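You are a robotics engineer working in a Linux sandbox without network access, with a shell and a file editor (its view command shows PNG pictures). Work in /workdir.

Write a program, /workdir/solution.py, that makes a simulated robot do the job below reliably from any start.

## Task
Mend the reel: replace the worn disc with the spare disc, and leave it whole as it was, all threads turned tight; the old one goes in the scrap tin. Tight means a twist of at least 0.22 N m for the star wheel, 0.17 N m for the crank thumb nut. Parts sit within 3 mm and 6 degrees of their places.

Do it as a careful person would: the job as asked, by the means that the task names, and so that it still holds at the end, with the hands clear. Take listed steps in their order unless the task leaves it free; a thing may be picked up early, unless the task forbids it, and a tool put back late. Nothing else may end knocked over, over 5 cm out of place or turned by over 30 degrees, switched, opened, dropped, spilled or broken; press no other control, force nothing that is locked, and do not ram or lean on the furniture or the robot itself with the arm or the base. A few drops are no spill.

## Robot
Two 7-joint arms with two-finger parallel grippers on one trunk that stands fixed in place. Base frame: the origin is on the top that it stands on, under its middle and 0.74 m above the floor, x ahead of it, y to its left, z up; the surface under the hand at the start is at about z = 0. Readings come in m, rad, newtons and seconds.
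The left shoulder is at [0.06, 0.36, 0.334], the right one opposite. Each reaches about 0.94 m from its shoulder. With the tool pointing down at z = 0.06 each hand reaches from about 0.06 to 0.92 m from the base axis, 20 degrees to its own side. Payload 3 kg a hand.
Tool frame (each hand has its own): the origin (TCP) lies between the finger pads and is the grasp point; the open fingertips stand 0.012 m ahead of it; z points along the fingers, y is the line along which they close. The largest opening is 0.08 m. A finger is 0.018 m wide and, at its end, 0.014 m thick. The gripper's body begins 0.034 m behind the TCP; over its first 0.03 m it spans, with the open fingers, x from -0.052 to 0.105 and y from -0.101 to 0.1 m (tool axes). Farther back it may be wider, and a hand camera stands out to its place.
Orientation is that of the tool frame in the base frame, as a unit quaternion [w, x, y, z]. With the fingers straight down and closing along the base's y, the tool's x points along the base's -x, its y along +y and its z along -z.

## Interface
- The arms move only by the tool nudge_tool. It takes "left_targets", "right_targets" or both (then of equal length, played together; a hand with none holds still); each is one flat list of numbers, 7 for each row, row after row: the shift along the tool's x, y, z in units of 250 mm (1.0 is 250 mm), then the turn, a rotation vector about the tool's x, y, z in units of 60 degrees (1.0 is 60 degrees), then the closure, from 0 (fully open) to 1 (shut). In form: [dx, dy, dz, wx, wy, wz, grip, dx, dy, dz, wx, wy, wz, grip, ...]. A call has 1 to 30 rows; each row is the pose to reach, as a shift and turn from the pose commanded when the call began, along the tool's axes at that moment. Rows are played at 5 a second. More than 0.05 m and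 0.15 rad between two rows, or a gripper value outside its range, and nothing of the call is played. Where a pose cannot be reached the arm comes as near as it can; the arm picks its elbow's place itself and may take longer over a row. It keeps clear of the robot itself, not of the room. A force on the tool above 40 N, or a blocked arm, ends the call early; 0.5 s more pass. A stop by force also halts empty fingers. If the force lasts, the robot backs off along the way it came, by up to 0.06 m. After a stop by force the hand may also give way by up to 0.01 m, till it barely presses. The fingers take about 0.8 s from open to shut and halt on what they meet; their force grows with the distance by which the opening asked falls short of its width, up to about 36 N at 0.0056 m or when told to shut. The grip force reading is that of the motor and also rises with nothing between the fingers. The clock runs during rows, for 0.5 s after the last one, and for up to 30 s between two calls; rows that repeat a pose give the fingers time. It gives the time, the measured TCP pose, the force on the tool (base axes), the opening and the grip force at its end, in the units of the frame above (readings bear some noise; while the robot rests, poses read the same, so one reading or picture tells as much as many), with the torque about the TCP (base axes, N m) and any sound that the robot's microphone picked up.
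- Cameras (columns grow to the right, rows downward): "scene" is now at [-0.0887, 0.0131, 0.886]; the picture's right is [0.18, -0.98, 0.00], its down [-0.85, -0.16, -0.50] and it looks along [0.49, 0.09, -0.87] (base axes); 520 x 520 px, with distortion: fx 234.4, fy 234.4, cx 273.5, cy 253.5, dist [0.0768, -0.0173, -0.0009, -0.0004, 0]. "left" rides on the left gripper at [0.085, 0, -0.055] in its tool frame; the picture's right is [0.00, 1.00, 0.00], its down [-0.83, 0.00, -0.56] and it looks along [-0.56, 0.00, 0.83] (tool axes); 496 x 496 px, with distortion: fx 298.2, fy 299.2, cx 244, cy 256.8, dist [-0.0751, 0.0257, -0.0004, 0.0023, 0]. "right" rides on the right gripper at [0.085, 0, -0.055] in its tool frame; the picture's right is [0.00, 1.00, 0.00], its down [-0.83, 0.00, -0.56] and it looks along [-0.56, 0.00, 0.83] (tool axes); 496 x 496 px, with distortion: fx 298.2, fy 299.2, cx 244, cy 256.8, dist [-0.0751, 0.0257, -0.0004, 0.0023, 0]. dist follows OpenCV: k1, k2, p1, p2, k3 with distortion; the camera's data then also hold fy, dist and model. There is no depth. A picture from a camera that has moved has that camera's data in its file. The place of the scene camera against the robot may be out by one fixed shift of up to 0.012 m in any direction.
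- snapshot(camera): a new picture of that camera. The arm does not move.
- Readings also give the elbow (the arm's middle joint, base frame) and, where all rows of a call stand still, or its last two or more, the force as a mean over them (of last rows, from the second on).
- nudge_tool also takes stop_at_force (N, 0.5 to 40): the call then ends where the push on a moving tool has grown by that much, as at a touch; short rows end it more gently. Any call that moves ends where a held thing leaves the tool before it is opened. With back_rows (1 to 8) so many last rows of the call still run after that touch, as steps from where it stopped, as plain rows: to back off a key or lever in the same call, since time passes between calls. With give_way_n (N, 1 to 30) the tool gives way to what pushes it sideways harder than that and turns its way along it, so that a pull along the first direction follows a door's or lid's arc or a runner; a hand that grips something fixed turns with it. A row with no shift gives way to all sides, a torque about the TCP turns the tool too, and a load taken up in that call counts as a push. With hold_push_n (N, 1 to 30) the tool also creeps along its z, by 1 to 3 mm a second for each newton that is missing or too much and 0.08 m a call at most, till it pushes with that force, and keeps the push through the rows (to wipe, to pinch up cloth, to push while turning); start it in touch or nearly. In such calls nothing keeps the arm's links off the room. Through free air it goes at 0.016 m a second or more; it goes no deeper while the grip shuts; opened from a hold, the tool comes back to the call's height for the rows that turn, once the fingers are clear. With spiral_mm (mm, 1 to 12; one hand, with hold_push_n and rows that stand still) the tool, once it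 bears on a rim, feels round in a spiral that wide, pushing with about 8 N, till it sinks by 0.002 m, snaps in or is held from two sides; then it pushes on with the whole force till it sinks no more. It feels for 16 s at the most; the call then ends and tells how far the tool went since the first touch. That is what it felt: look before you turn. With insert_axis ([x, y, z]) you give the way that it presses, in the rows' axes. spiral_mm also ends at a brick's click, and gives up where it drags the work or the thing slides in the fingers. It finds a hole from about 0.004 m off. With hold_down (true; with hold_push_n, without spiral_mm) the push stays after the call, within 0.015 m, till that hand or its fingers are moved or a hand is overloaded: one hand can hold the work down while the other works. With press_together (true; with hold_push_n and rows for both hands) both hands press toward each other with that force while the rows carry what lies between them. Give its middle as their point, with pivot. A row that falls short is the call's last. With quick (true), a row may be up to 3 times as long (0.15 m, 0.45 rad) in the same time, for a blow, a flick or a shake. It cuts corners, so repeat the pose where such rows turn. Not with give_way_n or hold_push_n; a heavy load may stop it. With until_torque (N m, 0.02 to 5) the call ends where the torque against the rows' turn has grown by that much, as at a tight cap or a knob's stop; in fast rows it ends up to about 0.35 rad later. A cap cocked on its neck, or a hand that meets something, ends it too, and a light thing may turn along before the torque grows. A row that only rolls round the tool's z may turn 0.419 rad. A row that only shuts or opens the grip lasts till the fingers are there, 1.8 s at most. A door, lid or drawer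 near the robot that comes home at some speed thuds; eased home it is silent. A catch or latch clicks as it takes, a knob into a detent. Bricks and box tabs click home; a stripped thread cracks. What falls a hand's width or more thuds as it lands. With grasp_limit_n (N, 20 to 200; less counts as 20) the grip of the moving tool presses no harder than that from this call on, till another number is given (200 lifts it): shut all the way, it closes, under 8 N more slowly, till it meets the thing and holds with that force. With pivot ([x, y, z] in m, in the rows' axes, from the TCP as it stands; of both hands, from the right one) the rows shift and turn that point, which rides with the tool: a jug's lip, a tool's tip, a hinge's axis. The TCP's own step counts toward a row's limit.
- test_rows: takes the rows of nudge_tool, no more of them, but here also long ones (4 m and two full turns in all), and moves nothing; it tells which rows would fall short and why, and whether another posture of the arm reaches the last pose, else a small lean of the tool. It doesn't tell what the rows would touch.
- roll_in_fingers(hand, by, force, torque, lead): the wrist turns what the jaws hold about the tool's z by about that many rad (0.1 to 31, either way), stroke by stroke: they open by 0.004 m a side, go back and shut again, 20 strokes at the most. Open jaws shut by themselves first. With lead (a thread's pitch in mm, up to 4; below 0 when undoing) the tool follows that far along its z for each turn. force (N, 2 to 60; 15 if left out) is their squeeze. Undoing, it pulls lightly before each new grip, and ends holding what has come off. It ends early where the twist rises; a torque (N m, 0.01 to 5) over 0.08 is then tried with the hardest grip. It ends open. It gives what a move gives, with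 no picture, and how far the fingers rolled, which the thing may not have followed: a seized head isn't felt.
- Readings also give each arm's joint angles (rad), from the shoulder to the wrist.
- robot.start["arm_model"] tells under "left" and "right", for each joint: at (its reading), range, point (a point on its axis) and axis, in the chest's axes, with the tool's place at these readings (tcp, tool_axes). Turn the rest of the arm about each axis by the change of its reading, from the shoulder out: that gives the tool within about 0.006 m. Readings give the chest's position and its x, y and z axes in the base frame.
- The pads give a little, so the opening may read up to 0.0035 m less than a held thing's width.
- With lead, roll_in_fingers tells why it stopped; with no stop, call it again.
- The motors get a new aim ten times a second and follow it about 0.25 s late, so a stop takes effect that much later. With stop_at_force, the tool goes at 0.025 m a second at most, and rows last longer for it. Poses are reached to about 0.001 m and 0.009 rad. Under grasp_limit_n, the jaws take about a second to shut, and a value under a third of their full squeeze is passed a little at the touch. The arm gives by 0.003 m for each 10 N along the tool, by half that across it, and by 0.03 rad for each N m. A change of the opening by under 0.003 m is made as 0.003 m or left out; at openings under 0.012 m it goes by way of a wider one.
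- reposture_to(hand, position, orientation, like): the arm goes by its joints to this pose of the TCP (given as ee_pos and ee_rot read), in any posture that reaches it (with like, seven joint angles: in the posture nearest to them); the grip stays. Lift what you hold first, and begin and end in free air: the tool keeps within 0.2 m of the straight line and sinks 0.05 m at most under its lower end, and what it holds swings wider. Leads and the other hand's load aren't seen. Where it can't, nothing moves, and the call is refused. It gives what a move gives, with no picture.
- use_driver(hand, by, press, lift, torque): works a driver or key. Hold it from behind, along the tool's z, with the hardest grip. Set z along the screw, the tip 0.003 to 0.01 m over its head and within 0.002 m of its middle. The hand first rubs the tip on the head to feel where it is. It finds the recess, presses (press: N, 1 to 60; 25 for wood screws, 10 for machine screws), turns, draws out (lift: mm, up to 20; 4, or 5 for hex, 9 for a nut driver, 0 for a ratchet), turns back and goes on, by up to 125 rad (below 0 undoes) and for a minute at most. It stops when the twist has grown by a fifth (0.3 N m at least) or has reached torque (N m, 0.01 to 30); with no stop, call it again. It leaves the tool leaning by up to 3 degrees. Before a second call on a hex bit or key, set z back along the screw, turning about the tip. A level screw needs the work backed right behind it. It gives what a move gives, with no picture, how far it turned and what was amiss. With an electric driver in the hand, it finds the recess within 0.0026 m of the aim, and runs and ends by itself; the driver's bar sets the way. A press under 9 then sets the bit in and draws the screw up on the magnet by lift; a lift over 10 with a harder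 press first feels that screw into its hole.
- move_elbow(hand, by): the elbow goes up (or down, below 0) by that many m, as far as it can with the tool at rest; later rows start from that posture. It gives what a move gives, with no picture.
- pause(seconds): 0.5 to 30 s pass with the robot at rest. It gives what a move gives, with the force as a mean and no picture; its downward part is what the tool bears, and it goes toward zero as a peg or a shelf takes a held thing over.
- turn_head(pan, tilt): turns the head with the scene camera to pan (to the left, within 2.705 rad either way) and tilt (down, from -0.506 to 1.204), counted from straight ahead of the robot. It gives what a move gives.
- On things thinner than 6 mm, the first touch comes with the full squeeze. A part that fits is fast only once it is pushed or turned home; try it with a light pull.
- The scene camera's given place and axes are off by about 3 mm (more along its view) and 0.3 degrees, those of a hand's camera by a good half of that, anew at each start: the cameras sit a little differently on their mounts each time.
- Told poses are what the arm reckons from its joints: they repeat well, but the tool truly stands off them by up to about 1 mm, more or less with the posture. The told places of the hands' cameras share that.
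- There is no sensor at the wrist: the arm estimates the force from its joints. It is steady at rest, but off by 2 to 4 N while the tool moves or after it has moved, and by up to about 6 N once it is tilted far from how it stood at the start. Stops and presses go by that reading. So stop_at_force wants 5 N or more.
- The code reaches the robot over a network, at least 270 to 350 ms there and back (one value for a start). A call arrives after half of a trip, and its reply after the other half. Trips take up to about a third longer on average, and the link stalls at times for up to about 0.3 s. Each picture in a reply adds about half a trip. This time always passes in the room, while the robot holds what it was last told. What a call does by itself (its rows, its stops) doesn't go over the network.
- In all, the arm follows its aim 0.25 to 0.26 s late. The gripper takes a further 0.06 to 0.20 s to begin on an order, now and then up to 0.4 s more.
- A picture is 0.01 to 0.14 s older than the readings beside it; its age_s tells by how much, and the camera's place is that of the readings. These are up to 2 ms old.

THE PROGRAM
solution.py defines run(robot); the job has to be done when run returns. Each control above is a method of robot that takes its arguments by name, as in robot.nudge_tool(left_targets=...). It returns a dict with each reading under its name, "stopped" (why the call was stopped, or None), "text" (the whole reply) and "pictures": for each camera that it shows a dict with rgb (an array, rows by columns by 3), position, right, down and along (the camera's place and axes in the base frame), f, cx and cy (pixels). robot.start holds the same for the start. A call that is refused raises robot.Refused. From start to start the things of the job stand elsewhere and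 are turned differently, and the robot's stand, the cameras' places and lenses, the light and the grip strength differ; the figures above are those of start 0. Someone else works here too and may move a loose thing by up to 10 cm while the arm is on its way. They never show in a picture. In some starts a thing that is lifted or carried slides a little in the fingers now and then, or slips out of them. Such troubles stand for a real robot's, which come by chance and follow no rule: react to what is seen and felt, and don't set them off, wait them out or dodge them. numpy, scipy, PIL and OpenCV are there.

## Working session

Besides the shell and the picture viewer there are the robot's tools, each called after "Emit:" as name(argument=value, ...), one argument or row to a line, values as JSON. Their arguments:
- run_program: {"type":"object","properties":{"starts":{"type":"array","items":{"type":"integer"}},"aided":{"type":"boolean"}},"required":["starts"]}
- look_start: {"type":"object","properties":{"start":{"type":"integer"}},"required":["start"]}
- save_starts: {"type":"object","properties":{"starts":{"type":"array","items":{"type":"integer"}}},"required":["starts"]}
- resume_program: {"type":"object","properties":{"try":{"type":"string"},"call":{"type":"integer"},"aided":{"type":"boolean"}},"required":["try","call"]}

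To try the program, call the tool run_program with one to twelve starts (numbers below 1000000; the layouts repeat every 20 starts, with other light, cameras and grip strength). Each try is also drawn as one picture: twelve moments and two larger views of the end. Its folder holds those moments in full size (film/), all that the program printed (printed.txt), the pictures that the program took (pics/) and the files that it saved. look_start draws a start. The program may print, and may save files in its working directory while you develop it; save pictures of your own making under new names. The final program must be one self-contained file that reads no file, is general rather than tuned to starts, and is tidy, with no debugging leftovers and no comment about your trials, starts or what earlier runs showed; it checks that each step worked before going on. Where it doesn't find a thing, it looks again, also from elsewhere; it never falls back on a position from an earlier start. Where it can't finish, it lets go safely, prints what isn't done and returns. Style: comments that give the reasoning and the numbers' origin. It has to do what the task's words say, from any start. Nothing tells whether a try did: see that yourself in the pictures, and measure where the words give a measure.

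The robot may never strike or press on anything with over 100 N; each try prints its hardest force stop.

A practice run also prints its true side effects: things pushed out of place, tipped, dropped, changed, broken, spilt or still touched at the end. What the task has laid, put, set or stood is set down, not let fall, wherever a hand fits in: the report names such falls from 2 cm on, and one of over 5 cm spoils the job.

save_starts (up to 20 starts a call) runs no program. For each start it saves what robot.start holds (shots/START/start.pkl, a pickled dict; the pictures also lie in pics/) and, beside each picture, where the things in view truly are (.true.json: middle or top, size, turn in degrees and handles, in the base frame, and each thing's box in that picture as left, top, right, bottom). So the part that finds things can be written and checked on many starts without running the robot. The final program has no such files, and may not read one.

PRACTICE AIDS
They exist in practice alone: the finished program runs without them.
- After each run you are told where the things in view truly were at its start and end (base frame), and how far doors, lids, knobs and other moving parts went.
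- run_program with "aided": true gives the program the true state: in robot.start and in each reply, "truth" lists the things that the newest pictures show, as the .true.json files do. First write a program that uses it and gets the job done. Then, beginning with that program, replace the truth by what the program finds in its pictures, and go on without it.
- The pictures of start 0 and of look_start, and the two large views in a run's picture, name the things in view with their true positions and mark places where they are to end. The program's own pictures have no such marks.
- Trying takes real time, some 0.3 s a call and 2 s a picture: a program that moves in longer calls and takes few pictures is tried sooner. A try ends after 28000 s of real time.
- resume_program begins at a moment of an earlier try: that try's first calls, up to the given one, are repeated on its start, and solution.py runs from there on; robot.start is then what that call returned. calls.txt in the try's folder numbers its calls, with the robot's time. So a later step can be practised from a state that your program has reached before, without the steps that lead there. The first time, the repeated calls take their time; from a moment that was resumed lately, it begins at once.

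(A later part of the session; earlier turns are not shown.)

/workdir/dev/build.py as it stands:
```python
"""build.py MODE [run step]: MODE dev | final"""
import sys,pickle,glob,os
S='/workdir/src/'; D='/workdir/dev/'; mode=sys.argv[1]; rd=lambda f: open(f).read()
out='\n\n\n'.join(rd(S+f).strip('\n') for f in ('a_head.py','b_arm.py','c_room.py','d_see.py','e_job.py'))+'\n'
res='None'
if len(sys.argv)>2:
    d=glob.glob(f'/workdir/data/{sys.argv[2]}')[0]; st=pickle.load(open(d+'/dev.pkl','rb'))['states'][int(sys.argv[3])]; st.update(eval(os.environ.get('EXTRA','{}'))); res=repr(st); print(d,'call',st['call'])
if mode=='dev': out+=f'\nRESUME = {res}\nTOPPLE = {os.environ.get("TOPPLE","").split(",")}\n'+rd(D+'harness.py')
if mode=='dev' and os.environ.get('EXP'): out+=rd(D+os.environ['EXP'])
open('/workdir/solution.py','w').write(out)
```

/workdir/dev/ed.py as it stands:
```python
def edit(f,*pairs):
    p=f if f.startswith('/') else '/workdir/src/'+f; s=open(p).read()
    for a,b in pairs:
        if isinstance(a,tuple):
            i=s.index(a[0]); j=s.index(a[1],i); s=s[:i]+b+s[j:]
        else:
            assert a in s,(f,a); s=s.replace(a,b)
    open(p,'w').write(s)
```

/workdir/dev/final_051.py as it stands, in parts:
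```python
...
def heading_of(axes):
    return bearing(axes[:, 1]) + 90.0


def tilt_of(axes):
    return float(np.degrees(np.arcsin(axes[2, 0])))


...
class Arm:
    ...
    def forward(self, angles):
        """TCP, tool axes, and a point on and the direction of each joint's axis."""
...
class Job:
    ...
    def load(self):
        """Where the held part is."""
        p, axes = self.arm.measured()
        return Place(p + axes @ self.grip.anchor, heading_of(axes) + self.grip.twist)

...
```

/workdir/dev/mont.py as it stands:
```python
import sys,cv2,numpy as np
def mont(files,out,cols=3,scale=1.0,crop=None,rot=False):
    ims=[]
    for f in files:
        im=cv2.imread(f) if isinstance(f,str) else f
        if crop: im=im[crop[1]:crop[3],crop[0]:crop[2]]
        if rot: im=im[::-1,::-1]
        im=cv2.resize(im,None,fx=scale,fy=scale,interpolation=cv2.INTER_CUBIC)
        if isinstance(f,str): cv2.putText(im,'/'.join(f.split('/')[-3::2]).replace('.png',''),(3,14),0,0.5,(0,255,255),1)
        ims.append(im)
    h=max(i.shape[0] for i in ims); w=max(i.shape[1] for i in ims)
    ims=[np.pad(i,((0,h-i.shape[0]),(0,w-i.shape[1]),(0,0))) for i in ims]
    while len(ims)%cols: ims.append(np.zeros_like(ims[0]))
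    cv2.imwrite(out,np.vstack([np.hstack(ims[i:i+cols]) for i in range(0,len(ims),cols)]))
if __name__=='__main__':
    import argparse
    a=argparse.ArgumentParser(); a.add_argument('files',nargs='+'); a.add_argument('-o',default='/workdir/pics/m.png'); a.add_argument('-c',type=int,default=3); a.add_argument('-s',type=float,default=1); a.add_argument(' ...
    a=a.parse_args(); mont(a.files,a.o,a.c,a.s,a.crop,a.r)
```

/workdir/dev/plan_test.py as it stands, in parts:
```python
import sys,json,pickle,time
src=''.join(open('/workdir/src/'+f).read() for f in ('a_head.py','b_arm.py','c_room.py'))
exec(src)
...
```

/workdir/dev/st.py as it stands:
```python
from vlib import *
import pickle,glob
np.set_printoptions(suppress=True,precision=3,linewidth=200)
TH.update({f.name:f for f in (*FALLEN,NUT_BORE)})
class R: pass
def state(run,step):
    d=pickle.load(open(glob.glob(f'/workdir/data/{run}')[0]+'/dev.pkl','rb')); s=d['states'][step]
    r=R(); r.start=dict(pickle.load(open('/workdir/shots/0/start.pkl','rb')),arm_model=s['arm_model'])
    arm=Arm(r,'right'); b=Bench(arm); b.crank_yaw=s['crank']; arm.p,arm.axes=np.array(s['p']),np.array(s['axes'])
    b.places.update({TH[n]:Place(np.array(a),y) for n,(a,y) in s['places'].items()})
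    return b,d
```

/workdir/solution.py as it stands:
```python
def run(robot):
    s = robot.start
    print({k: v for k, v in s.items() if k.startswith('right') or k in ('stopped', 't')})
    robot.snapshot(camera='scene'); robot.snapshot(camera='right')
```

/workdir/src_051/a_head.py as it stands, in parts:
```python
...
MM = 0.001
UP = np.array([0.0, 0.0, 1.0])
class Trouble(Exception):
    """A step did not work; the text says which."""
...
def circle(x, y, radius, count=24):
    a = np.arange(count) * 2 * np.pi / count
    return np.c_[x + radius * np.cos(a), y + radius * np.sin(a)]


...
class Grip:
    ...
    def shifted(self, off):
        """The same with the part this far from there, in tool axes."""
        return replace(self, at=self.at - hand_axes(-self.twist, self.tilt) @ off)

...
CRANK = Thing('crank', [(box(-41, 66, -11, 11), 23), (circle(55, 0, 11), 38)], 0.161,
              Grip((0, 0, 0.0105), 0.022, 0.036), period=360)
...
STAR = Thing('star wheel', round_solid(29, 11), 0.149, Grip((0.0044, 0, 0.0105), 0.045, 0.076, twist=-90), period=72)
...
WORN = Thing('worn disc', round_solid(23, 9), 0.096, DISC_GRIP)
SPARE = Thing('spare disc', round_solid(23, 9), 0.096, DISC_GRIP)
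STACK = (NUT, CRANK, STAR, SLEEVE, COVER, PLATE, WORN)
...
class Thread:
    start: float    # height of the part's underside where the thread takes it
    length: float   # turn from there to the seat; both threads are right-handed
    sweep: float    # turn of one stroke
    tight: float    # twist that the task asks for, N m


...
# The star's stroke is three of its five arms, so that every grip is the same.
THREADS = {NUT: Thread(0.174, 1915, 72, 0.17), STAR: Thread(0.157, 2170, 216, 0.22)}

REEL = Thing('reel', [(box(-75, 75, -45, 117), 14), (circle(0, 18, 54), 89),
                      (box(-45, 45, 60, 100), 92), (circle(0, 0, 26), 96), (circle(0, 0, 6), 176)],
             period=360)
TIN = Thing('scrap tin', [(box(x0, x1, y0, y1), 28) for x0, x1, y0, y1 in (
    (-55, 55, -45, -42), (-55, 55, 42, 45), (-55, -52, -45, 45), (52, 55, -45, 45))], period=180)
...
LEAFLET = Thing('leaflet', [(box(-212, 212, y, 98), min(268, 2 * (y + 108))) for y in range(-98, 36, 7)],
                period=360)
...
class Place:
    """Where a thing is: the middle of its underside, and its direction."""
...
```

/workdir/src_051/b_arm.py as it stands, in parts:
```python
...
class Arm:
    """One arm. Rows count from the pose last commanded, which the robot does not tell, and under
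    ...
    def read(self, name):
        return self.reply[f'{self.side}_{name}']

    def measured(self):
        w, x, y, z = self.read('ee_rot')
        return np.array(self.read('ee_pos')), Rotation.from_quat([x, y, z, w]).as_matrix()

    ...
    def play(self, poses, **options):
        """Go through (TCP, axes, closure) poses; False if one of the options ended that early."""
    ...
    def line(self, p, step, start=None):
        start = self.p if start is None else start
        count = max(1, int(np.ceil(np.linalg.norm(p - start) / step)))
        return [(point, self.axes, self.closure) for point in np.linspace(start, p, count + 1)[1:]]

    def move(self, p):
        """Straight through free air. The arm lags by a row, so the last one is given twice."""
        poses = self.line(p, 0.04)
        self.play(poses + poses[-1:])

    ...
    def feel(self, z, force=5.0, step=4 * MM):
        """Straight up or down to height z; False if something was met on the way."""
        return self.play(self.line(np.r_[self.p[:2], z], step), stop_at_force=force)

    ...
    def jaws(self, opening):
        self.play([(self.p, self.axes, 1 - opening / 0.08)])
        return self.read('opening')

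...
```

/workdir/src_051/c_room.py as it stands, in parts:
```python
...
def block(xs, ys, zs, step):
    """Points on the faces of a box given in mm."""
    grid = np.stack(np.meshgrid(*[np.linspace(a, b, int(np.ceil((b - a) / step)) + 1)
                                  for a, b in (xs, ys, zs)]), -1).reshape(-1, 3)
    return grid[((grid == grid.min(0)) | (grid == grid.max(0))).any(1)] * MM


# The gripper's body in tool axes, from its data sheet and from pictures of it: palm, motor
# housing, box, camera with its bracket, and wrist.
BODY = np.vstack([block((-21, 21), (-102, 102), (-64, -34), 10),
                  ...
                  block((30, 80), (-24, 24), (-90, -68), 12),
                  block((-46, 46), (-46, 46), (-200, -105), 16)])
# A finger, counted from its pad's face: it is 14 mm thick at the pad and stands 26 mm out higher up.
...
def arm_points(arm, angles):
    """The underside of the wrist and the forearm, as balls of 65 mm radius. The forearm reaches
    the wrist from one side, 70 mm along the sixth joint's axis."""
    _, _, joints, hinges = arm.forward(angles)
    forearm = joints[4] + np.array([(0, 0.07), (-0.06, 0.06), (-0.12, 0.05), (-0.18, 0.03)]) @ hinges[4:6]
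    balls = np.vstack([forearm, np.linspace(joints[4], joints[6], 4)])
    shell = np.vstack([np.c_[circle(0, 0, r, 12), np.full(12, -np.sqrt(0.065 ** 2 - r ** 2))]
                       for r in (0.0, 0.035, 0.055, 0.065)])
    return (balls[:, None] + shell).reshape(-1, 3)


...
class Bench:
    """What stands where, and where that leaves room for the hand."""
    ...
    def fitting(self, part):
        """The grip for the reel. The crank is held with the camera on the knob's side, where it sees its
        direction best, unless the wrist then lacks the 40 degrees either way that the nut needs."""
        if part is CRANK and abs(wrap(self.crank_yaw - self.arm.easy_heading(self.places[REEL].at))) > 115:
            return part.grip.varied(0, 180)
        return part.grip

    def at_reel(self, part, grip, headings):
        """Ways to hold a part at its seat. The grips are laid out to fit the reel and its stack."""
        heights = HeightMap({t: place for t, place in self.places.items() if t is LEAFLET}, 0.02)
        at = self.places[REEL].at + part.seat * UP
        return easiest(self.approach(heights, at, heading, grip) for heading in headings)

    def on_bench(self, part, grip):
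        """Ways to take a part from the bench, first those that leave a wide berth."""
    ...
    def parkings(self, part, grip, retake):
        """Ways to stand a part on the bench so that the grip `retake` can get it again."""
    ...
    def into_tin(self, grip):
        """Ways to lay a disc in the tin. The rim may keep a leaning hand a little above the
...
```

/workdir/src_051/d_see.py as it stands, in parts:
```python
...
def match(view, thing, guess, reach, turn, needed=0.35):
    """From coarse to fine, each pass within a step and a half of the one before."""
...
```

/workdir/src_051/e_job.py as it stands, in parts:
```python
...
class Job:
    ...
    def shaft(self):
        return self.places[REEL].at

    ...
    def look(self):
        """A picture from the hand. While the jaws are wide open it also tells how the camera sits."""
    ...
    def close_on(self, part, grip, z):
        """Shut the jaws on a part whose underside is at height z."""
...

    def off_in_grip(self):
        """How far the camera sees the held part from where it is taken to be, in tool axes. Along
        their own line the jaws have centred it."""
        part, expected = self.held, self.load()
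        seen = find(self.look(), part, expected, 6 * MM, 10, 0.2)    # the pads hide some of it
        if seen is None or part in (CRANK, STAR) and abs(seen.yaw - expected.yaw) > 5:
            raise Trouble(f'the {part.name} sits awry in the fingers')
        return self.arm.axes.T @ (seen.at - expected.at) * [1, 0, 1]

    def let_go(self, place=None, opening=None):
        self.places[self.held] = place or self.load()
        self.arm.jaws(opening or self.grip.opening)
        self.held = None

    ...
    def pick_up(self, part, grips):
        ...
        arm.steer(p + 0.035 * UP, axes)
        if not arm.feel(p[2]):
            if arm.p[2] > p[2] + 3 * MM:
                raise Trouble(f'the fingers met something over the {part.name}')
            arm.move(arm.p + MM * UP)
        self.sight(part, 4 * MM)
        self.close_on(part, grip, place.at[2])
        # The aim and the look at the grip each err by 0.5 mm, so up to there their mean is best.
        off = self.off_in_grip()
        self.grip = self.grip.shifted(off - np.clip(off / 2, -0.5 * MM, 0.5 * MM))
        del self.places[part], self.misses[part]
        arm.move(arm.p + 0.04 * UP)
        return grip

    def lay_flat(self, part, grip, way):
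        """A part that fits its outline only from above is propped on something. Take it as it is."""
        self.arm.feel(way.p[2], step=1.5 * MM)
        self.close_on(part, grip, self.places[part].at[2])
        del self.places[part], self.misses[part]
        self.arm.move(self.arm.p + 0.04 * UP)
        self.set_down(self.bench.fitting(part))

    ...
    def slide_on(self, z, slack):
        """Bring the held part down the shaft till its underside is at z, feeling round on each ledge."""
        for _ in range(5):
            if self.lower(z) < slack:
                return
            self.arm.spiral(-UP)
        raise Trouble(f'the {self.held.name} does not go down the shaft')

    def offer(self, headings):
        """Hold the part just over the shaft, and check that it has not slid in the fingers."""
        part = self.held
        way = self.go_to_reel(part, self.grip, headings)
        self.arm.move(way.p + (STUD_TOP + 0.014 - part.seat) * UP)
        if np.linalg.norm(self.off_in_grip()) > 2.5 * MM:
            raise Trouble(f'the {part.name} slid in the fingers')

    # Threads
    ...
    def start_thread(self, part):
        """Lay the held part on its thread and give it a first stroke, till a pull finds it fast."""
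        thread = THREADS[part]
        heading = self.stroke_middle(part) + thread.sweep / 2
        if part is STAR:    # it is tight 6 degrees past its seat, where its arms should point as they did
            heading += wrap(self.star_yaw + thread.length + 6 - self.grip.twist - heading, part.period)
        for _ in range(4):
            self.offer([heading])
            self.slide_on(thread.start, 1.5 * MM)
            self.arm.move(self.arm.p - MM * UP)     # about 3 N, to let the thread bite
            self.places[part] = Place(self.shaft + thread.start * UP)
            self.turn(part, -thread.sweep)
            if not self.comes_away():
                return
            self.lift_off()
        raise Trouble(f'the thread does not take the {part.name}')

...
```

Emit:
resume_program(
  try="051_start204",
  call=326,
  aided=true,
)

```text
start 204: the program ran to its end; ended at 764 s after 2 calls; force stops 0; side effects: none; picture: runs/052_start204/film.png
truly, at the start (base frame, m): spare disc middle [0.699, -0.135, 0.005], turned -60.0 degrees; drag cover middle [0.55, 0.002, 0.115], turned 0.0 degrees; spacer sleeve middle [0.55, 0.002, 0.141], turned 0.0 degrees; reel crank middle [0.563, 0.002, 0.18], turned 0.0 degrees; star wheel middle [0.552, 0.002, 0.154], turned 0.0 degrees; crank thumb nut middle [0.55, 0.002, 0.177], turned 0.0 degrees; troll scrap top [0.712, 0.055, 0.004], turned 11.0 degrees; leaflet middle [0.642, 0.305, 0.133], turned 2.0 degrees
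truly, at the end (base frame, m): spare disc middle [0.699, -0.135, 0.005], turned -60.0 degrees; pressure plate middle [0.54, -0.34, 0.008], turned 165.0 degrees; drag cover middle [0.58, -0.26, 0.018], turned 166.0 degrees; spacer sleeve middle [0.48, -0.16, 0.008], turned 39.0 degrees; reel crank middle [0.489, -0.228, 0.019], turned -140.0 degrees; star wheel middle [0.421, -0.079, 0.006], turned 19.0 degrees; crank thumb nut middle [0.5, -0.099, 0.008], turned 63.0 degrees; worn disc middle [0.713, 0.056, 0.009], turned 146.0 degrees; troll scrap top [0.712, 0.055, 0.004], turned 11.0 degrees; scrap tin middle [0.712, 0.055, 0.014], turned 11.0 degrees; leaflet middle [0.642, 0.305, 0.133], turned 2.0 degrees
{'stopped': 'stopped in row 9 (right hand): the arm was blocked (hand on something outside); the commanded pose is now the measured one', 't': 762.8, 'right_ee_pos': [0.7034, -0.136, 0.0296], 'right_ee_rot': [0.127, 0.866, -0.32, 0.363], 'right_force': [0.7, 0.1, -2.7], 'right_torque': [-0.14, 0.0, 0.14], 'right_opening': 0.0599, 'right_finger_force': 0.0, 'right_joint angles': [0.532, 0.827, -0.117, 1.73, -1.281, 0.654, -0.876], 'right_elbow': [0.3131, -0.2221, 0.4881], "right joints allow a turn about the tool's z of": [4.363, -2.793]}
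```

Emit:
resume_program(
  try="051_start207",
  call=147,
  aided=true,
)

```text
start 207: the program ran to its end; ended at 313 s after 2 calls; force stops 1, the hardest at 40 N; side effects: troll nut is still touched; picture: runs/053_start207/film.png
truly, at the start (base frame, m): spare disc middle [0.272, 0.026, 0.005], turned 23.0 degrees; drag cover middle [0.352, 0.1, 0.115], turned -90.0 degrees; reel crank middle [0.352, 0.087, 0.18], turned -90.0 degrees; star wheel middle [0.352, 0.098, 0.154], turned -90.0 degrees; crank thumb nut middle [0.352, 0.1, 0.177], turned -90.0 degrees; troll scrap top [0.256, -0.161, 0.004], turned -147.0 degrees; leaflet middle [0.62, 0.01, 0.133], turned -75.0 degrees
truly, at the end (base frame, m): spare disc middle [0.272, 0.026, 0.005], turned 23.0 degrees; drag cover middle [0.352, 0.1, 0.115], turned -90.0 degrees; reel crank middle [0.352, 0.087, 0.18], turned -90.0 degrees; star wheel middle [0.352, 0.098, 0.154], turned -90.0 degrees; crank thumb nut middle [0.481, -0.06, 0.008], turned 23.0 degrees; troll scrap top [0.256, -0.161, 0.004], turned -147.0 degrees; leaflet middle [0.62, 0.01, 0.133], turned -75.0 degrees; scrap tin middle [0.256, -0.161, 0.014], turned -147.0 degrees
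{'stopped': 'stopped in row 17 (right hand): the force on the tool passed its limit at 40 N (the readings are from after the stop); the commanded pose is now the measured one', 't': 311.8, 'right_ee_pos': [0.4805, -0.0598, 0.0149], 'right_ee_rot': [0.002, -0.173, 0.985, 0.001], 'right_force': [0.4, -0.9, 0.3], 'right_torque': [0.2, 0.02, 0.18], 'right_opening': 0.024, 'right_finger_force': 41.7, 'right_joint angles': [0.794, 0.548, -0.14, 2.288, 0.243, 0.314, 0.098], 'right_elbow': [0.232, -0.2012, 0.5611], "right joints allow a turn about the tool's z of": [2.618, -4.712]}
```

```bash
cd /workdir; ls runs/052_start204/pics runs/052_start204/film; cd dev; python mont.py ../runs/052_start204/pics/001_scene.png ../runs/052_start204/pics/002_right.png -c 2 -s 1.4; cat > x3.py <<'E'
def run(robot):
    arm = Arm.__new__(Arm); arm.robot, arm.side, arm.reply, arm.closure = robot, 'right', robot.start, 1.0; arm.p, arm.axes = arm.measured(); top = arm.p.copy(); z = top[2] - 0.045
    for step, under in ((1.5, 5), (1.5, 5), (1.5, 5), (1.5, 5), (1.5, 3), (1.5, 3), (1.5, 2), (1.5, 2), (1, 5), (1, 5), (1, 3)):
        near = np.r_[arm.p[:2], z + 5 * MM]
        try: arm.play(arm.line(near, 4 * MM) + arm.line(np.r_[near[:2], z - under * MM], step * MM, near), stop_at_force=5)
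        except Trouble as t: pass
        print(step, under, arm.reply['stopped'], arm.read('ee_pos'), arm.read('force'))
        arm.move(top)
E
cat ../src/a_head.py ../src/b_arm.py x3.py > ../solution.py
```

```text
runs/052_start204/film:
00_0s.png
01_48s.png
02_83s.png
03_120s.png
04_153s.png
05_194s.png
06_242s.png
07_301s.png
08_376s.png
09_535s.png
10_670s.png
11_764s.png

runs/052_start204/pics:
374_scene.json
374_scene.png
375_right.json
375_right.png[ WARN:0@0.016] global loadsave.cpp:275 findDecoder imread_('../runs/052_start204/pics/001_scene.png'): can't open/read file: check file path/integrity
Traceback (most recent call last):
  File "/workdir/dev/mont.py", line 18, in <module>
    a=a.parse_args(); mont(a.files,a.o,a.c,a.s,a.crop,a.r)
                      ~~~~^^^^^^^^^^^^^^^^^^^^^^^^^^^^^^^^
  File "/workdir/dev/mont.py", line 8, in mont
    im=cv2.resize(im,None,fx=scale,fy=scale,interpolation=cv2.INTER_CUBIC)
cv2.error: OpenCV(4.12.0) /io/opencv/modules/imgproc/src/resize.cpp:4208: error: (-215:Assertion failed) !ssize.empty() in function 'resize'
```

View /workdir/pics/m.png

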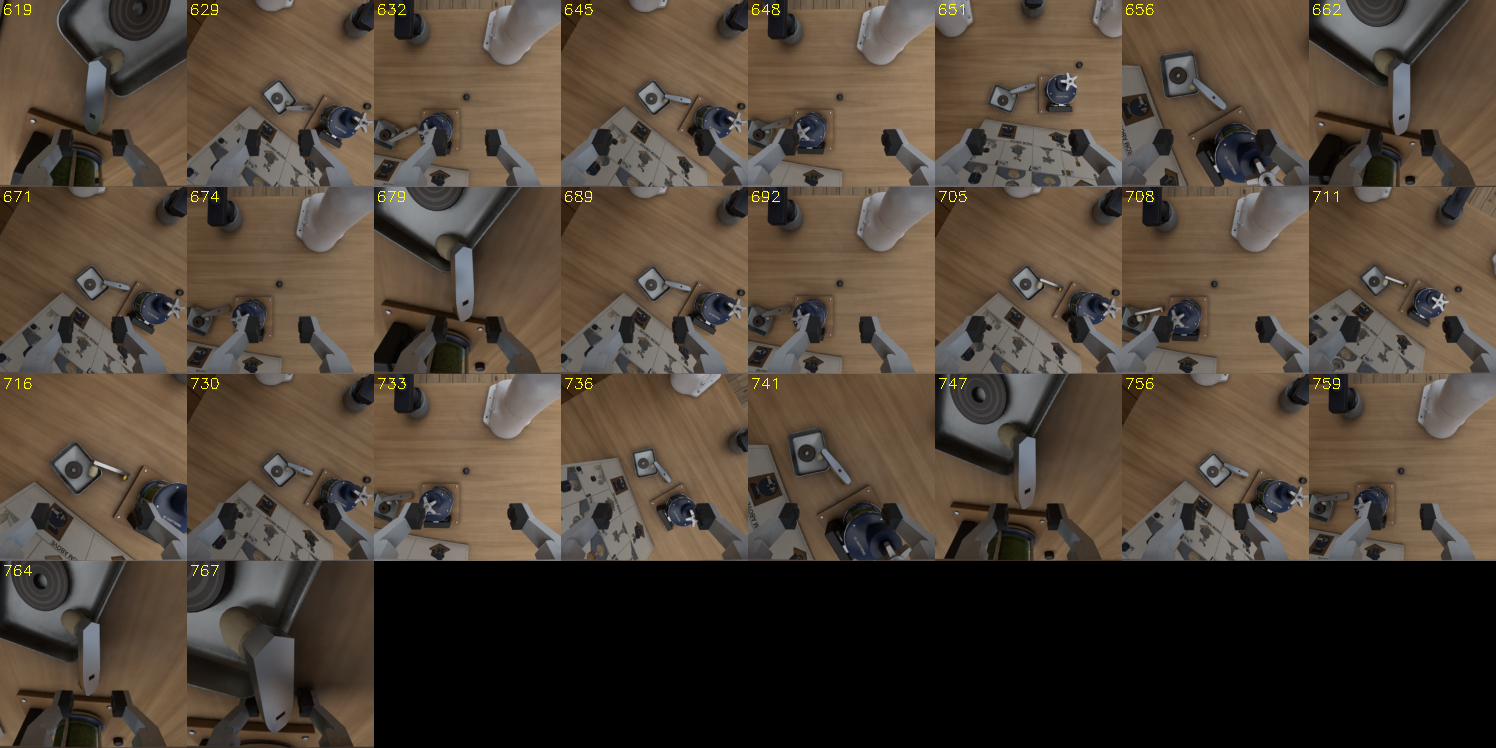

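Emit:
resume_program(
  try="051_start207",
  call=146,
  aided=true,
)

```text
start 207: the program ran to its end; ended at 370 s after 22 calls; force stops 0; side effects: troll nut is still touched; picture: runs/054_start207/film.png
truly, at the start (base frame, m): spare disc middle [0.272, 0.026, 0.005], turned 23.0 degrees; drag cover middle [0.352, 0.1, 0.115], turned -90.0 degrees; reel crank middle [0.352, 0.087, 0.18], turned -90.0 degrees; star wheel middle [0.352, 0.098, 0.154], turned -90.0 degrees; crank thumb nut middle [0.352, 0.1, 0.177], turned -90.0 degrees; troll scrap top [0.256, -0.161, 0.004], turned -147.0 degrees; leaflet middle [0.62, 0.01, 0.133], turned -75.0 degrees
truly, at the end (base frame, m): spare disc middle [0.272, 0.026, 0.005], turned 23.0 degrees; drag cover middle [0.352, 0.1, 0.115], turned -90.0 degrees; reel crank middle [0.352, 0.087, 0.18], turned -90.0 degrees; star wheel middle [0.352, 0.098, 0.154], turned -90.0 degrees; crank thumb nut middle [0.48, -0.06, 0.053], turned 23.0 degrees; troll scrap top [0.256, -0.161, 0.004], turned -147.0 degrees; leaflet middle [0.62, 0.01, 0.133], turned -75.0 degrees; scrap tin middle [0.256, -0.161, 0.014], turned -147.0 degrees
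1.5 5 stopped in row 16 (right hand): the force on the tool changed by as much as was asked; the commanded pose now lies on the row's line, as far along as the tool got [0.4801, -0.0599, 0.015] [-1.1, -1.4, 0.2]
1.5 5 stopped in row 16 (right hand): the force on the tool changed by as much as was asked; the commanded pose now lies on the row's line, as far along as the tool got [0.4802, -0.0596, 0.0147] [0.0, -2.6, 1.6]
1.5 5 stopped in row 16 (right hand): the force on the tool changed by as much as was asked; the commanded pose now lies on the row's line, as far along as the tool got [0.4801, -0.0599, 0.0148] [-1.7, -0.8, 0.8]
1.5 5 stopped in row 16 (right hand): the force on the tool changed by as much as was asked; the commanded pose now lies on the row's line, as far along as the tool got [0.4805, -0.0598, 0.015] [-0.2, 0.0, -0.8]
1.5 3 stopped in row 16 (right hand): the force on the tool changed by as much as was asked; the commanded pose now lies on the row's line, as far along as the tool got [0.4803, -0.0603, 0.0146] [0.0, -0.9, 0.2]
1.5 3 None [0.4805, -0.0601, 0.015] [0.8, -1.8, 4.2]
1.5 2 None [0.4803, -0.0599, 0.0147] [2.2, -0.4, 2.0]
1.5 2 stopped in row 15 (right hand): the force on the tool changed by as much as was asked; the commanded pose now lies on the row's line, as far along as the tool got [0.4803, -0.0599, 0.0147] [0.5, 0.4, 1.9]
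1 5 stopped in row 18 (right hand): the force on the tool changed by as much as was asked; the commanded pose now lies on the row's line, as far along as the tool got [0.4802, -0.0603, 0.015] [0.7, -3.1, 1.5]
1 5 stopped in row 19 (right hand): the force on the tool changed by as much as was asked; the commanded pose now lies on the row's line, as far along as the tool got [0.4804, -0.0601, 0.015] [-1.6, -1.3, 0.7]
1 3 stopped in row 18 (right hand): the force on the tool changed by as much as was asked; the commanded pose now lies on the row's line, as far along as the tool got [0.4807, -0.0598, 0.015] [0.7, -0.7, 1.5]
```

```bash
cd /workdir/dev; cp final_051.py ../solution.py; python mont.py ../runs/052_start204/pics/374_scene.png --crop 220 90 400 270 -s 4 -c 1 -o /tmp/a.png; python mont.py ../runs/052_start204/pics/375_right.png -s 1.4 -c 1 -o /tmp/b.png; python mont.py /tmp/a.png /tmp/b.png -c 2; python - <<'E'
from st import *
w,x,y,z=[0.127, 0.866, -0.32, 0.363]; axes=Rotation.from_quat([x,y,z,w]).as_matrix(); p=np.array([0.7034,-0.136,0.0296]); print(heading_of(axes),tilt_of(axes))
for n,c in (('shaft tip',(0.55,0.002,0.176)),('shaft 150',(0.55,0.002,0.15)),('reel top edge',(0.585,-0.02,0.089)),('cover',(0.58,-0.26,0.036)),('tin',(0.712,0.01,0.027)),('spare',(0.699,-0.135,0.009))): print(n,(np.array(c)-p)@axes*1000)
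r=R(); r.start=pickle.load(open('/workdir/shots/4/start.pkl','rb')); arm=Arm(r,'right'); q=np.array([0.532, 0.827, -0.117, 1.73, -1.281, 0.654, -0.876]); print(arm.forward(q)[2])
E
```

```text
-40.26525443755452 45.21992270691578
shaft tip [ -41.403   -7.964 -249.461]
shaft 150 [ -59.858   -7.643 -231.15 ]
reel top edge [ -74.383  -12.723 -159.086]
cover [ -3.801 174.284 -15.975]
tin [ -64.713 -116.924  -59.479]
spare [-17.424   2.335  11.648]
[[ 0.06  -0.36   0.334]
 [ 0.06  -0.36   0.334]
 [ 0.26  -0.242  0.548]
 [ 0.313 -0.222  0.488]
 [ 0.577 -0.12   0.215]
 [ 0.577 -0.12   0.215]
 [ 0.649 -0.091  0.101]]
```

View /workdir/pics/m.png

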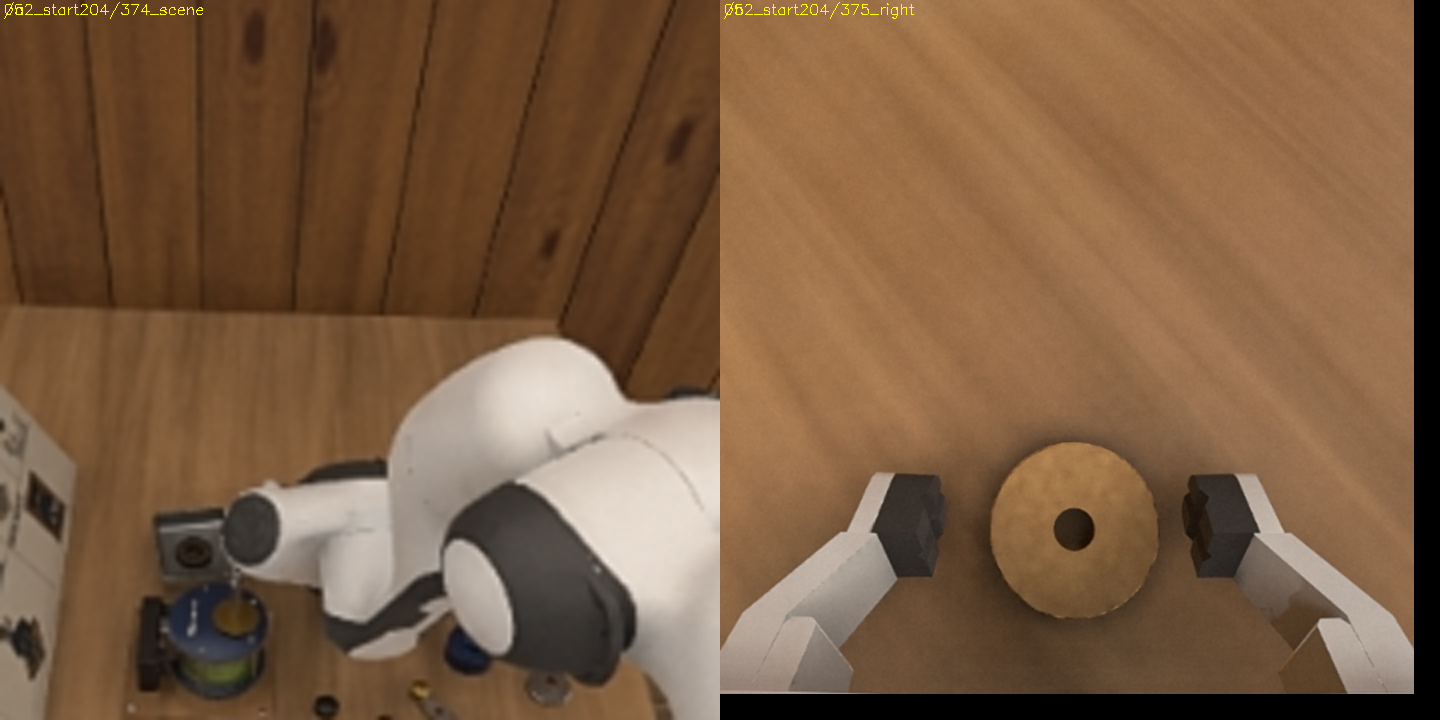

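```bash
cd /workdir/dev; python - <<'E'
import ed
ed.edit('c_room.py',("block((-46, 46), (-46, 46), (-200, -105), 16)","block((-46, 46), (-46, 46), (-262, -105), 16)"))
ed.edit('a_head.py',("""    length: float   # turn from""","""    slack: float    # it has got there if it is less than this above; the last ledge is just over that
    length: float   # turn from"""),
("Thread(0.174, 1915, 72, 0.17), STAR: Thread(0.157, 2170","Thread(0.174, 1.5 * MM, 1915, 72, 0.17), STAR: Thread(0.157, 3 * MM, 2170"))
ed.edit('e_job.py',
(("    def off_in_grip(self):","    def let_go("),'''    def off_in_grip(self, deepest=8):
        """How far the camera sees the held part from where it is taken to be, in tool axes. Along
        their own line the jaws have centred it, but it may have sunk by up to `deepest` mm. Its size
        in the picture tells that only to 1 mm, so the least sinking that fits nearly as well counts."""
        view, part, expected = self.look(), self.held, self.load()
        fits = [match(view, part, Place(expected.at - sunk * MM * UP, expected.yaw), 6 * MM, 10)
                for sunk in range(deepest + 1)]
        least = max(0.2, 0.85 * max(score for score, _ in fits))     # the pads hide some of it
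        seen = next((place for score, place in fits if score > least), None)
        if seen is None or part in (CRANK, STAR) and abs(seen.yaw - expected.yaw) > 5:
            raise Trouble(f'the {part.name} sits awry in the fingers')
        return self.arm.axes.T @ (seen.at - expected.at) * [1, 0, 1]

'''),
("        off = self.off_in_grip()\n        self.grip","        off = self.off_in_grip(deepest=0)\n        self.grip"),
('''"""Hold the part just over the shaft, and check that it has not slid in the fingers."""''','''"""Hold the part just over the shaft. If it has slid in the fingers by more than the camera
        errs, the hand makes up for that."""'''),
("""        if np.linalg.norm(self.off_in_grip()) > 2.5 * MM:
            raise Trouble(f'the {part.name} slid in the fingers')
""","""        off = self.off_in_grip()
        if np.linalg.norm(off) > 2.5 * MM:
            self.grip = self.grip.shifted(off)
            self.arm.move(self.arm.p - self.arm.axes @ off)
"""),
("self.slide_on(thread.start, 1.5 * MM)","self.slide_on(thread.start, thread.slack)"),
('''Take it as it is."""
        self.arm.feel(way.p[2], step=1.5 * MM)
        self.close_on(part, grip, self''','''Take it as it
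        lies, at whatever width."""
        self.arm.feel(way.p[2], step=1.5 * MM)
        self.close_on(part, replace(grip, width=max(self.arm.jaws(0), 0.01)), self'''))
E
python lint.py; cat plan_test.py
```

```text
import sys,json,pickle,time
src=''.join(open('/workdir/src/'+f).read() for f in ('a_head.py','b_arm.py','c_room.py'))
exec(src)
class R: pass
LEAF={11:([0.62,0.1,0],-90)}
def layout(s):
    T={}
    for c in ['scene','left','right']:
        for t in json.load(open(f'/workdir/shots/{s}/pics/000_{c}.true.json'))['things']: T[t['name']]=t
    r=R(); r.start=pickle.load(open(f'/workdir/shots/{s}/start.pkl','rb'))
    arm=Arm(r,'right'); b=Bench(arm)
    P=lambda n: Place(np.r_[T[n].get('centre',T[n].get('top'))[:2],0.0],T[n]['yaw'])
    b.places[REEL]=P('crank thumb nut'); b.places[TIN]=P('troll scrap'); b.places[SPARE]=P('spare disc')
    b.places[LEAFLET]=P('leaflet') if 'leaflet' in T else Place(np.array(LEAF[s][0]),LEAF[s][1])
    for p in STACK: b.places[p]=Place(b.places[REEL].at+p.seat*UP,b.places[REEL].yaw)
    b.crank_yaw=b.places[REEL].yaw; return b
def desc(w,arm):
    if w is None: return 'NONE'
    low=arm.posture(w.p,w.axes); m=min(np.min(low-arm.limits[:,0]),np.min(arm.limits[:,1]-low),np.min(w.angles-arm.limits[:,0]),np.min(arm.limits[:,1]-w.angles))
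    return 'p %s h %.0f hover %.2f margin %.2f'%(w.p.round(3),heading_of(w.axes),w.above[2],m)
if __name__=='__main__':
  ims=[]
  for s in map(int,sys.argv[1:]):
    b=layout(s); arm=b.arm; print('==',s); t0=time.time(); ways=[]
    for p in STACK:
        reel=b.places[REEL]
        hs=range(0,360,15) if p is not CRANK else [reel.yaw-b.twist(p)]
        w=next(iter(b.at_reel(p,p.anchor(p.tilt),hs)),None)
        if p in (CRANK,WORN): print(' reel',p.name,desc(w,arm))
        del b.places[p]; held=Held(p,p.anchor(p.tilt),b.twist(p),p.tilt)
        if p is WORN:
            w=next(b.into_tin(held),None); print(' tin',desc(w,arm)); 
            if w is None:
                w=next(b.into_tin(Held(p,p.anchor(0),0,0)),None); print('   tin upright',desc(w,arm))
                print('   via',desc(next(b.parkings(held,0),None),arm))
        else:
            w=next(b.parkings(held,p.tilt),None); print(' park',p.name,desc(w,arm))
            if w: b.places[p]=Place(w.p+w.axes@held.anchor,heading_of(w.axes)+held.twist); b.places[p].at[2]=0
        ways.append(w)
    w=next(b.grips(SPARE,LEAN),None); print(' spare',desc(w,arm))
    if w is None:
        for tilt in (0,30,15,-12):
            w=next(b.grips(SPARE,tilt),None); print('   spare',tilt,desc(w,arm))
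            if w: break
        del b.places[SPARE]
        print('   via',desc(next(b.parkings(Held(SPARE,SPARE.anchor(tilt),0,tilt),LEAN),None),arm))
    ways.append(w)
    print(' look',desc(b.overlooks(b.places[REEL].at,0.48)[0],arm),'| t %.1f'%(time.time()-t0))
    h=b.heights(0).top; im=cv2.applyColorMap(np.clip(h*1500+40,0,255).astype(np.uint8),cv2.COLORMAP_VIRIDIS); im[h<0]=255
    for w in ways[-2:]:
        if w:
            c=b.heights(0).cells(w.p+hand_points(0.06)@w.axes.T); im[c[:,1],c[:,0]]=(0,0,255)
    im=im[170:670,130:680].transpose(1,0,2)[::-1,::-1].copy(); cv2.putText(im,str(s),(5,25),0,1,(0,0,0),2); ims.append(im)
  sys.path.insert(0,'/workdir/dev'); from mont import mont; mont(ims,'/workdir/pics/m.png',5,0.7)
```

```bash
cd /workdir/dev; python - <<'E'
import ed
ed.edit('c_room.py',("""np.c_[circle(0, 0, r, 12), np.full(12, -np.sqrt(0.065 ** 2 - r ** 2))]
                       for r in (0.0, 0.035, 0.055, 0.065)])""","""np.c_[circle(0, 0, r), np.full(24, -np.sqrt(0.065 ** 2 - r ** 2))]
                       for r in (0.01, 0.028, 0.045, 0.057, 0.065)])     # so close that the shaft cannot pass between"""))
E
cat > plan2.py <<'E'
import sys,json,pickle,time
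exec(''.join(open(f'/workdir/{sys.argv[1]}/'+f).read() for f in ('a_head.py','b_arm.py','c_room.py')))
class R: pass
LEAF={11:([0.639,0.096,0],-83)}
def layout(s):
    T={}
    for c in ['scene','left','right']:
        for t in json.load(open(f'/workdir/shots/{s}/pics/000_{c}.true.json'))['things']: T[t['name']]=t
    r=R(); r.start=pickle.load(open(f'/workdir/shots/{s}/start.pkl','rb'))
    b=Bench(Arm(r,'right'))
    P=lambda n: Place(np.r_[T[n].get('centre',T[n].get('top'))[:2],0.0],T[n]['yaw'])
    b.places[REEL]=P('crank thumb nut'); b.places[TIN]=P('troll scrap'); b.places[SPARE]=P('spare disc')
    b.places[LEAFLET]=P('leaflet') if 'leaflet' in T else Place(np.array(LEAF[s][0]),LEAF[s][1])
    for p in STACK: b.places[p]=Place(b.places[REEL].at+p.seat*UP,b.places[REEL].yaw)
    b.crank_yaw=b.places[REEL].yaw; return b
d=lambda w: 'NONE' if w is None else '%.0f/%.1f'%(heading_of(w.axes),w.ease)
for s in range(20):
    b=layout(s); out=[]
    for p in STACK:
        g=b.fitting(p); ws=b.at_reel(p,g,range(0,360,15) if p is not CRANK else [b.crank_yaw-g.twist])
        if p in (CRANK,WORN): out.append(f'reel {len(ws)}')
        del b.places[p]
        if p is WORN: out.append('tin '+d(next(b.into_tin(g),None)))
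        else:
            w=next(b.parkings(p,g,g),None); out.append(d(w))
            if w: b.places[p]=Place((w.p+w.axes@g.anchor)*[1,1,0],heading_of(w.axes)+g.twist)
    out.append('spare '+d(next(b.on_bench(SPARE,SPARE.grip),None)))
    print(s,*out,flush=True)
E
(timeout 560 python plan2.py src_051 > /tmp/p_old.txt &) ; timeout 560 python plan2.py src > /tmp/p_new.txt; sleep 3; cat /tmp/p_new.txt; diff /tmp/p_old.txt /tmp/p_new.txt
```

```text
0 0/1.0 reel 1 -20/0.6 120/0.8 -20/0.9 120/0.8 160/0.7 reel 17 tin 164/0.8 spare 181/0.7
1 260/0.7 reel 1 260/0.6 140/0.9 220/0.6 120/1.0 120/0.8 reel 19 tin 117/0.5 spare -26/0.8
2 180/0.7 reel 1 240/0.9 120/1.0 -20/0.7 220/1.0 -80/0.6 reel 19 tin 82/0.5 spare 115/1.0
3 0/1.0 reel 1 220/0.6 120/0.9 200/0.5 260/0.5 -40/0.5 reel 20 tin -21/0.3 spare 252/0.7
4 260/0.7 reel 1 0/0.6 180/0.6 -60/0.7 140/1.0 140/0.8 reel 19 tin 101/0.6 spare -20/0.9
5 200/0.5 reel 1 240/0.5 180/0.7 240/0.8 -80/0.5 160/0.9 reel 20 tin NONE spare 229/0.8
6 0/0.6 reel 1 20/0.5 120/0.6 -40/0.5 100/1.0 80/0.5 reel 19 tin 78/0.5 spare 130/0.9
7 200/0.7 reel 1 -20/0.5 220/0.6 140/0.6 100/0.5 160/0.9 reel 20 tin 133/0.3 spare 33/0.2
8 220/0.5 reel 1 120/0.8 100/0.5 160/0.5 140/0.6 160/0.7 reel 12 tin 27/0.2 spare 155/0.5
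9 260/0.9 reel 1 180/0.5 100/0.5 220/0.7 140/0.6 200/0.9 reel 12 tin 15/0.1 spare NONE
10 0/1.0 reel 1 140/0.7 180/0.5 220/1.0 -80/0.5 160/0.8 reel 20 tin 12/0.2 spare NONE
11 240/0.7 reel 1 -20/0.6 260/0.9 260/0.6 -80/0.5 140/0.7 reel 20 tin 254/0.8 spare 6/0.5
12 240/0.7 reel 1 240/0.9 180/0.6 160/1.0 160/0.6 120/1.0 reel 14 tin 231/0.6 spare 151/1.0
13 0/1.0 reel 1 0/0.7 120/0.5 -20/0.5 260/0.6 140/0.7 reel 20 tin 8/0.4 spare -54/0.4
14 240/0.7 reel 1 -20/1.0 200/0.9 260/0.9 80/0.5 120/1.0 reel 19 tin 66/0.3 spare 91/0.5
15 240/0.6 reel 1 260/0.6 140/0.5 220/0.8 -80/0.6 100/0.9 reel 19 tin 114/1.0 spare NONE
16 260/1.0 reel 1 -40/0.5 220/1.0 260/0.7 100/0.5 160/0.8 reel 12 tin 156/0.8 spare 140/0.6
17 240/0.7 reel 1 120/0.6 180/0.5 140/0.8 140/1.0 240/0.8 reel 19 tin 98/0.5 spare 94/0.8
18 -80/0.8 reel 1 0/0.5 220/0.5 100/0.5 260/0.6 120/0.5 reel 18 tin NONE spare 107/0.2
19 0/1.0 reel 1 -40/0.7 100/0.5 260/0.9 160/0.7 140/1.0 reel 20 tin -86/0.6 spare 148/0.9
1,2c1,2
< 0 0/1.0 reel 1 -20/0.6 120/0.8 -20/0.9 40/0.5 160/0.7 reel 20 tin 164/0.8 spare 181/0.7
< 1 -60/1.0 reel 1 -80/0.5 220/0.7 -80/1.0 140/1.0 100/1.0 reel 19 tin 117/0.5 spare -26/0.8
---
> 0 0/1.0 reel 1 -20/0.6 120/0.8 -20/0.9 120/0.8 160/0.7 reel 17 tin 164/0.8 spare 181/0.7
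> 1 260/0.7 reel 1 260/0.6 140/0.9 220/0.6 120/1.0 120/0.8 reel 19 tin 117/0.5 spare -26/0.8
4c4
< 3 0/1.0 reel 1 220/0.6 120/0.9 200/0.5 40/0.5 260/0.5 reel 20 tin -21/0.3 spare 242/0.7
---
> 3 0/1.0 reel 1 220/0.6 120/0.9 200/0.5 260/0.5 -40/0.5 reel 20 tin -21/0.3 spare 252/0.7
6c6
< 5 200/0.5 reel 1 240/0.5 180/0.7 240/0.8 -80/0.5 160/0.9 reel 20 tin 143/0.9 spare 229/0.8
---
> 5 200/0.5 reel 1 240/0.5 180/0.7 240/0.8 -80/0.5 160/0.9 reel 20 tin NONE spare 229/0.8
8,11c8,11
< 7 200/0.7 reel 1 -20/0.5 220/0.6 140/0.6 100/0.5 160/0.9 reel 20 tin 133/0.3 spare -7/0.3
< 8 220/0.5 reel 1 120/0.8 100/0.5 160/1.0 140/0.6 240/0.5 reel 12 tin 27/0.2 spare 155/0.5
< 9 260/0.9 reel 1 180/0.5 100/0.5 220/0.7 140/0.6 200/0.9 reel 12 tin 195/0.9 spare NONE
< 10 0/1.0 reel 1 140/0.7 180/0.5 220/1.0 40/0.5 120/0.7 reel 20 tin 12/0.2 spare -37/0.1
---
> 7 200/0.7 reel 1 -20/0.5 220/0.6 140/0.6 100/0.5 160/0.9 reel 20 tin 133/0.3 spare 33/0.2
> 8 220/0.5 reel 1 120/0.8 100/0.5 160/0.5 140/0.6 160/0.7 reel 12 tin 27/0.2 spare 155/0.5
> 9 260/0.9 reel 1 180/0.5 100/0.5 220/0.7 140/0.6 200/0.9 reel 12 tin 15/0.1 spare NONE
> 10 0/1.0 reel 1 140/0.7 180/0.5 220/1.0 -80/0.5 160/0.8 reel 20 tin 12/0.2 spare NONE
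13,15c13,15
< 12 240/0.7 reel 1 240/0.9 180/0.7 160/1.0 160/0.6 120/1.0 reel 15 tin 231/0.6 spare 151/1.0
< 13 0/1.0 reel 1 0/0.7 120/0.5 -20/0.5 40/0.5 240/0.7 reel 20 tin 188/1.0 spare -54/0.4
< 14 -60/1.0 reel 1 200/0.5 120/0.6 240/0.8 100/1.0 120/1.0 reel 19 tin 66/0.3 spare 91/0.5
---
> 12 240/0.7 reel 1 240/0.9 180/0.6 160/1.0 160/0.6 120/1.0 reel 14 tin 231/0.6 spare 151/1.0
> 13 0/1.0 reel 1 0/0.7 120/0.5 -20/0.5 260/0.6 140/0.7 reel 20 tin 8/0.4 spare -54/0.4
> 14 240/0.7 reel 1 -20/1.0 200/0.9 260/0.9 80/0.5 120/1.0 reel 19 tin 66/0.3 spare 91/0.5
18,20c18,20
< 17 240/0.7 reel 1 120/0.6 180/0.5 140/0.8 140/1.0 240/0.8 reel 19 tin 98/0.5 spare -26/0.9
< 18 260/0.6 reel 1 0/0.5 100/0.5 120/0.5 260/0.6 120/0.5 reel 18 tin NONE spare 107/0.2
< 19 0/1.0 reel 1 -40/0.7 100/0.5 260/0.9 40/0.5 260/0.5 reel 20 tin -86/0.6 spare 158/1.0
---
> 17 240/0.7 reel 1 120/0.6 180/0.5 140/0.8 140/1.0 240/0.8 reel 19 tin 98/0.5 spare 94/0.8
> 18 -80/0.8 reel 1 0/0.5 220/0.5 100/0.5 260/0.6 120/0.5 reel 18 tin NONE spare 107/0.2
> 19 0/1.0 reel 1 -40/0.7 100/0.5 260/0.9 160/0.7 140/1.0 reel 20 tin -86/0.6 spare 148/0.9
```

```bash
cd /workdir/dev; python - <<'E'
import ed
ed.edit('c_room.py',("block((-46, 46), (-46, 46), (-262, -105), 16)])","""block((-46, 46), (-46, 46), (-200, -105), 16),
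                  *(np.c_[circle(0, 0, 45), np.full(24, z)] * MM for z in range(-260, -200, 15))])"""),
("camera with its bracket, and wrist.","camera with its bracket, and the wrist with its round end."))
E
timeout 560 python plan2.py src > /tmp/p_new.txt;  diff /tmp/p_old.txt /tmp/p_new.txt | grep "^[<>]" | sort -k2,2n -s | sed 's/ reel 1 .* reel/ .. /'
```

```text
< 0 0/1.0 ..  20 tin 164/0.8 spare 181/0.7
> 0 0/1.0 ..  20 tin 164/0.8 spare 181/0.7
< 1 -60/1.0 ..  19 tin 117/0.5 spare -26/0.8
> 1 260/0.7 ..  19 tin 117/0.5 spare -26/0.8
< 3 0/1.0 ..  20 tin -21/0.3 spare 242/0.7
> 3 0/1.0 ..  20 tin -21/0.3 spare 252/0.7
< 7 200/0.7 ..  20 tin 133/0.3 spare -7/0.3
> 7 200/0.7 ..  20 tin 133/0.3 spare 33/0.2
< 8 220/0.5 ..  12 tin 27/0.2 spare 155/0.5
> 8 220/0.5 ..  12 tin 27/0.2 spare 155/0.5
< 10 0/1.0 ..  20 tin 12/0.2 spare -37/0.1
> 10 0/1.0 ..  20 tin 12/0.2 spare -37/0.1
< 12 240/0.7 ..  15 tin 231/0.6 spare 151/1.0
> 12 240/0.7 ..  14 tin 231/0.6 spare 151/1.0
< 13 0/1.0 ..  20 tin 188/1.0 spare -54/0.4
> 13 0/1.0 ..  20 tin 8/0.4 spare -54/0.4
< 14 -60/1.0 ..  19 tin 66/0.3 spare 91/0.5
> 14 240/0.7 ..  19 tin 66/0.3 spare 91/0.5
< 17 240/0.7 ..  19 tin 98/0.5 spare -26/0.9
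> 17 240/0.7 ..  19 tin 98/0.5 spare 94/0.8
< 18 260/0.6 ..  18 tin NONE spare 107/0.2
> 18 -80/0.8 ..  18 tin NONE spare 107/0.2
< 19 0/1.0 ..  20 tin -86/0.6 spare 158/1.0
> 19 0/1.0 ..  20 tin -86/0.6 spare 158/1.0
```

```bash
cd /workdir/dev; python lint.py; python build.py dev
```

```text
(no output)
```

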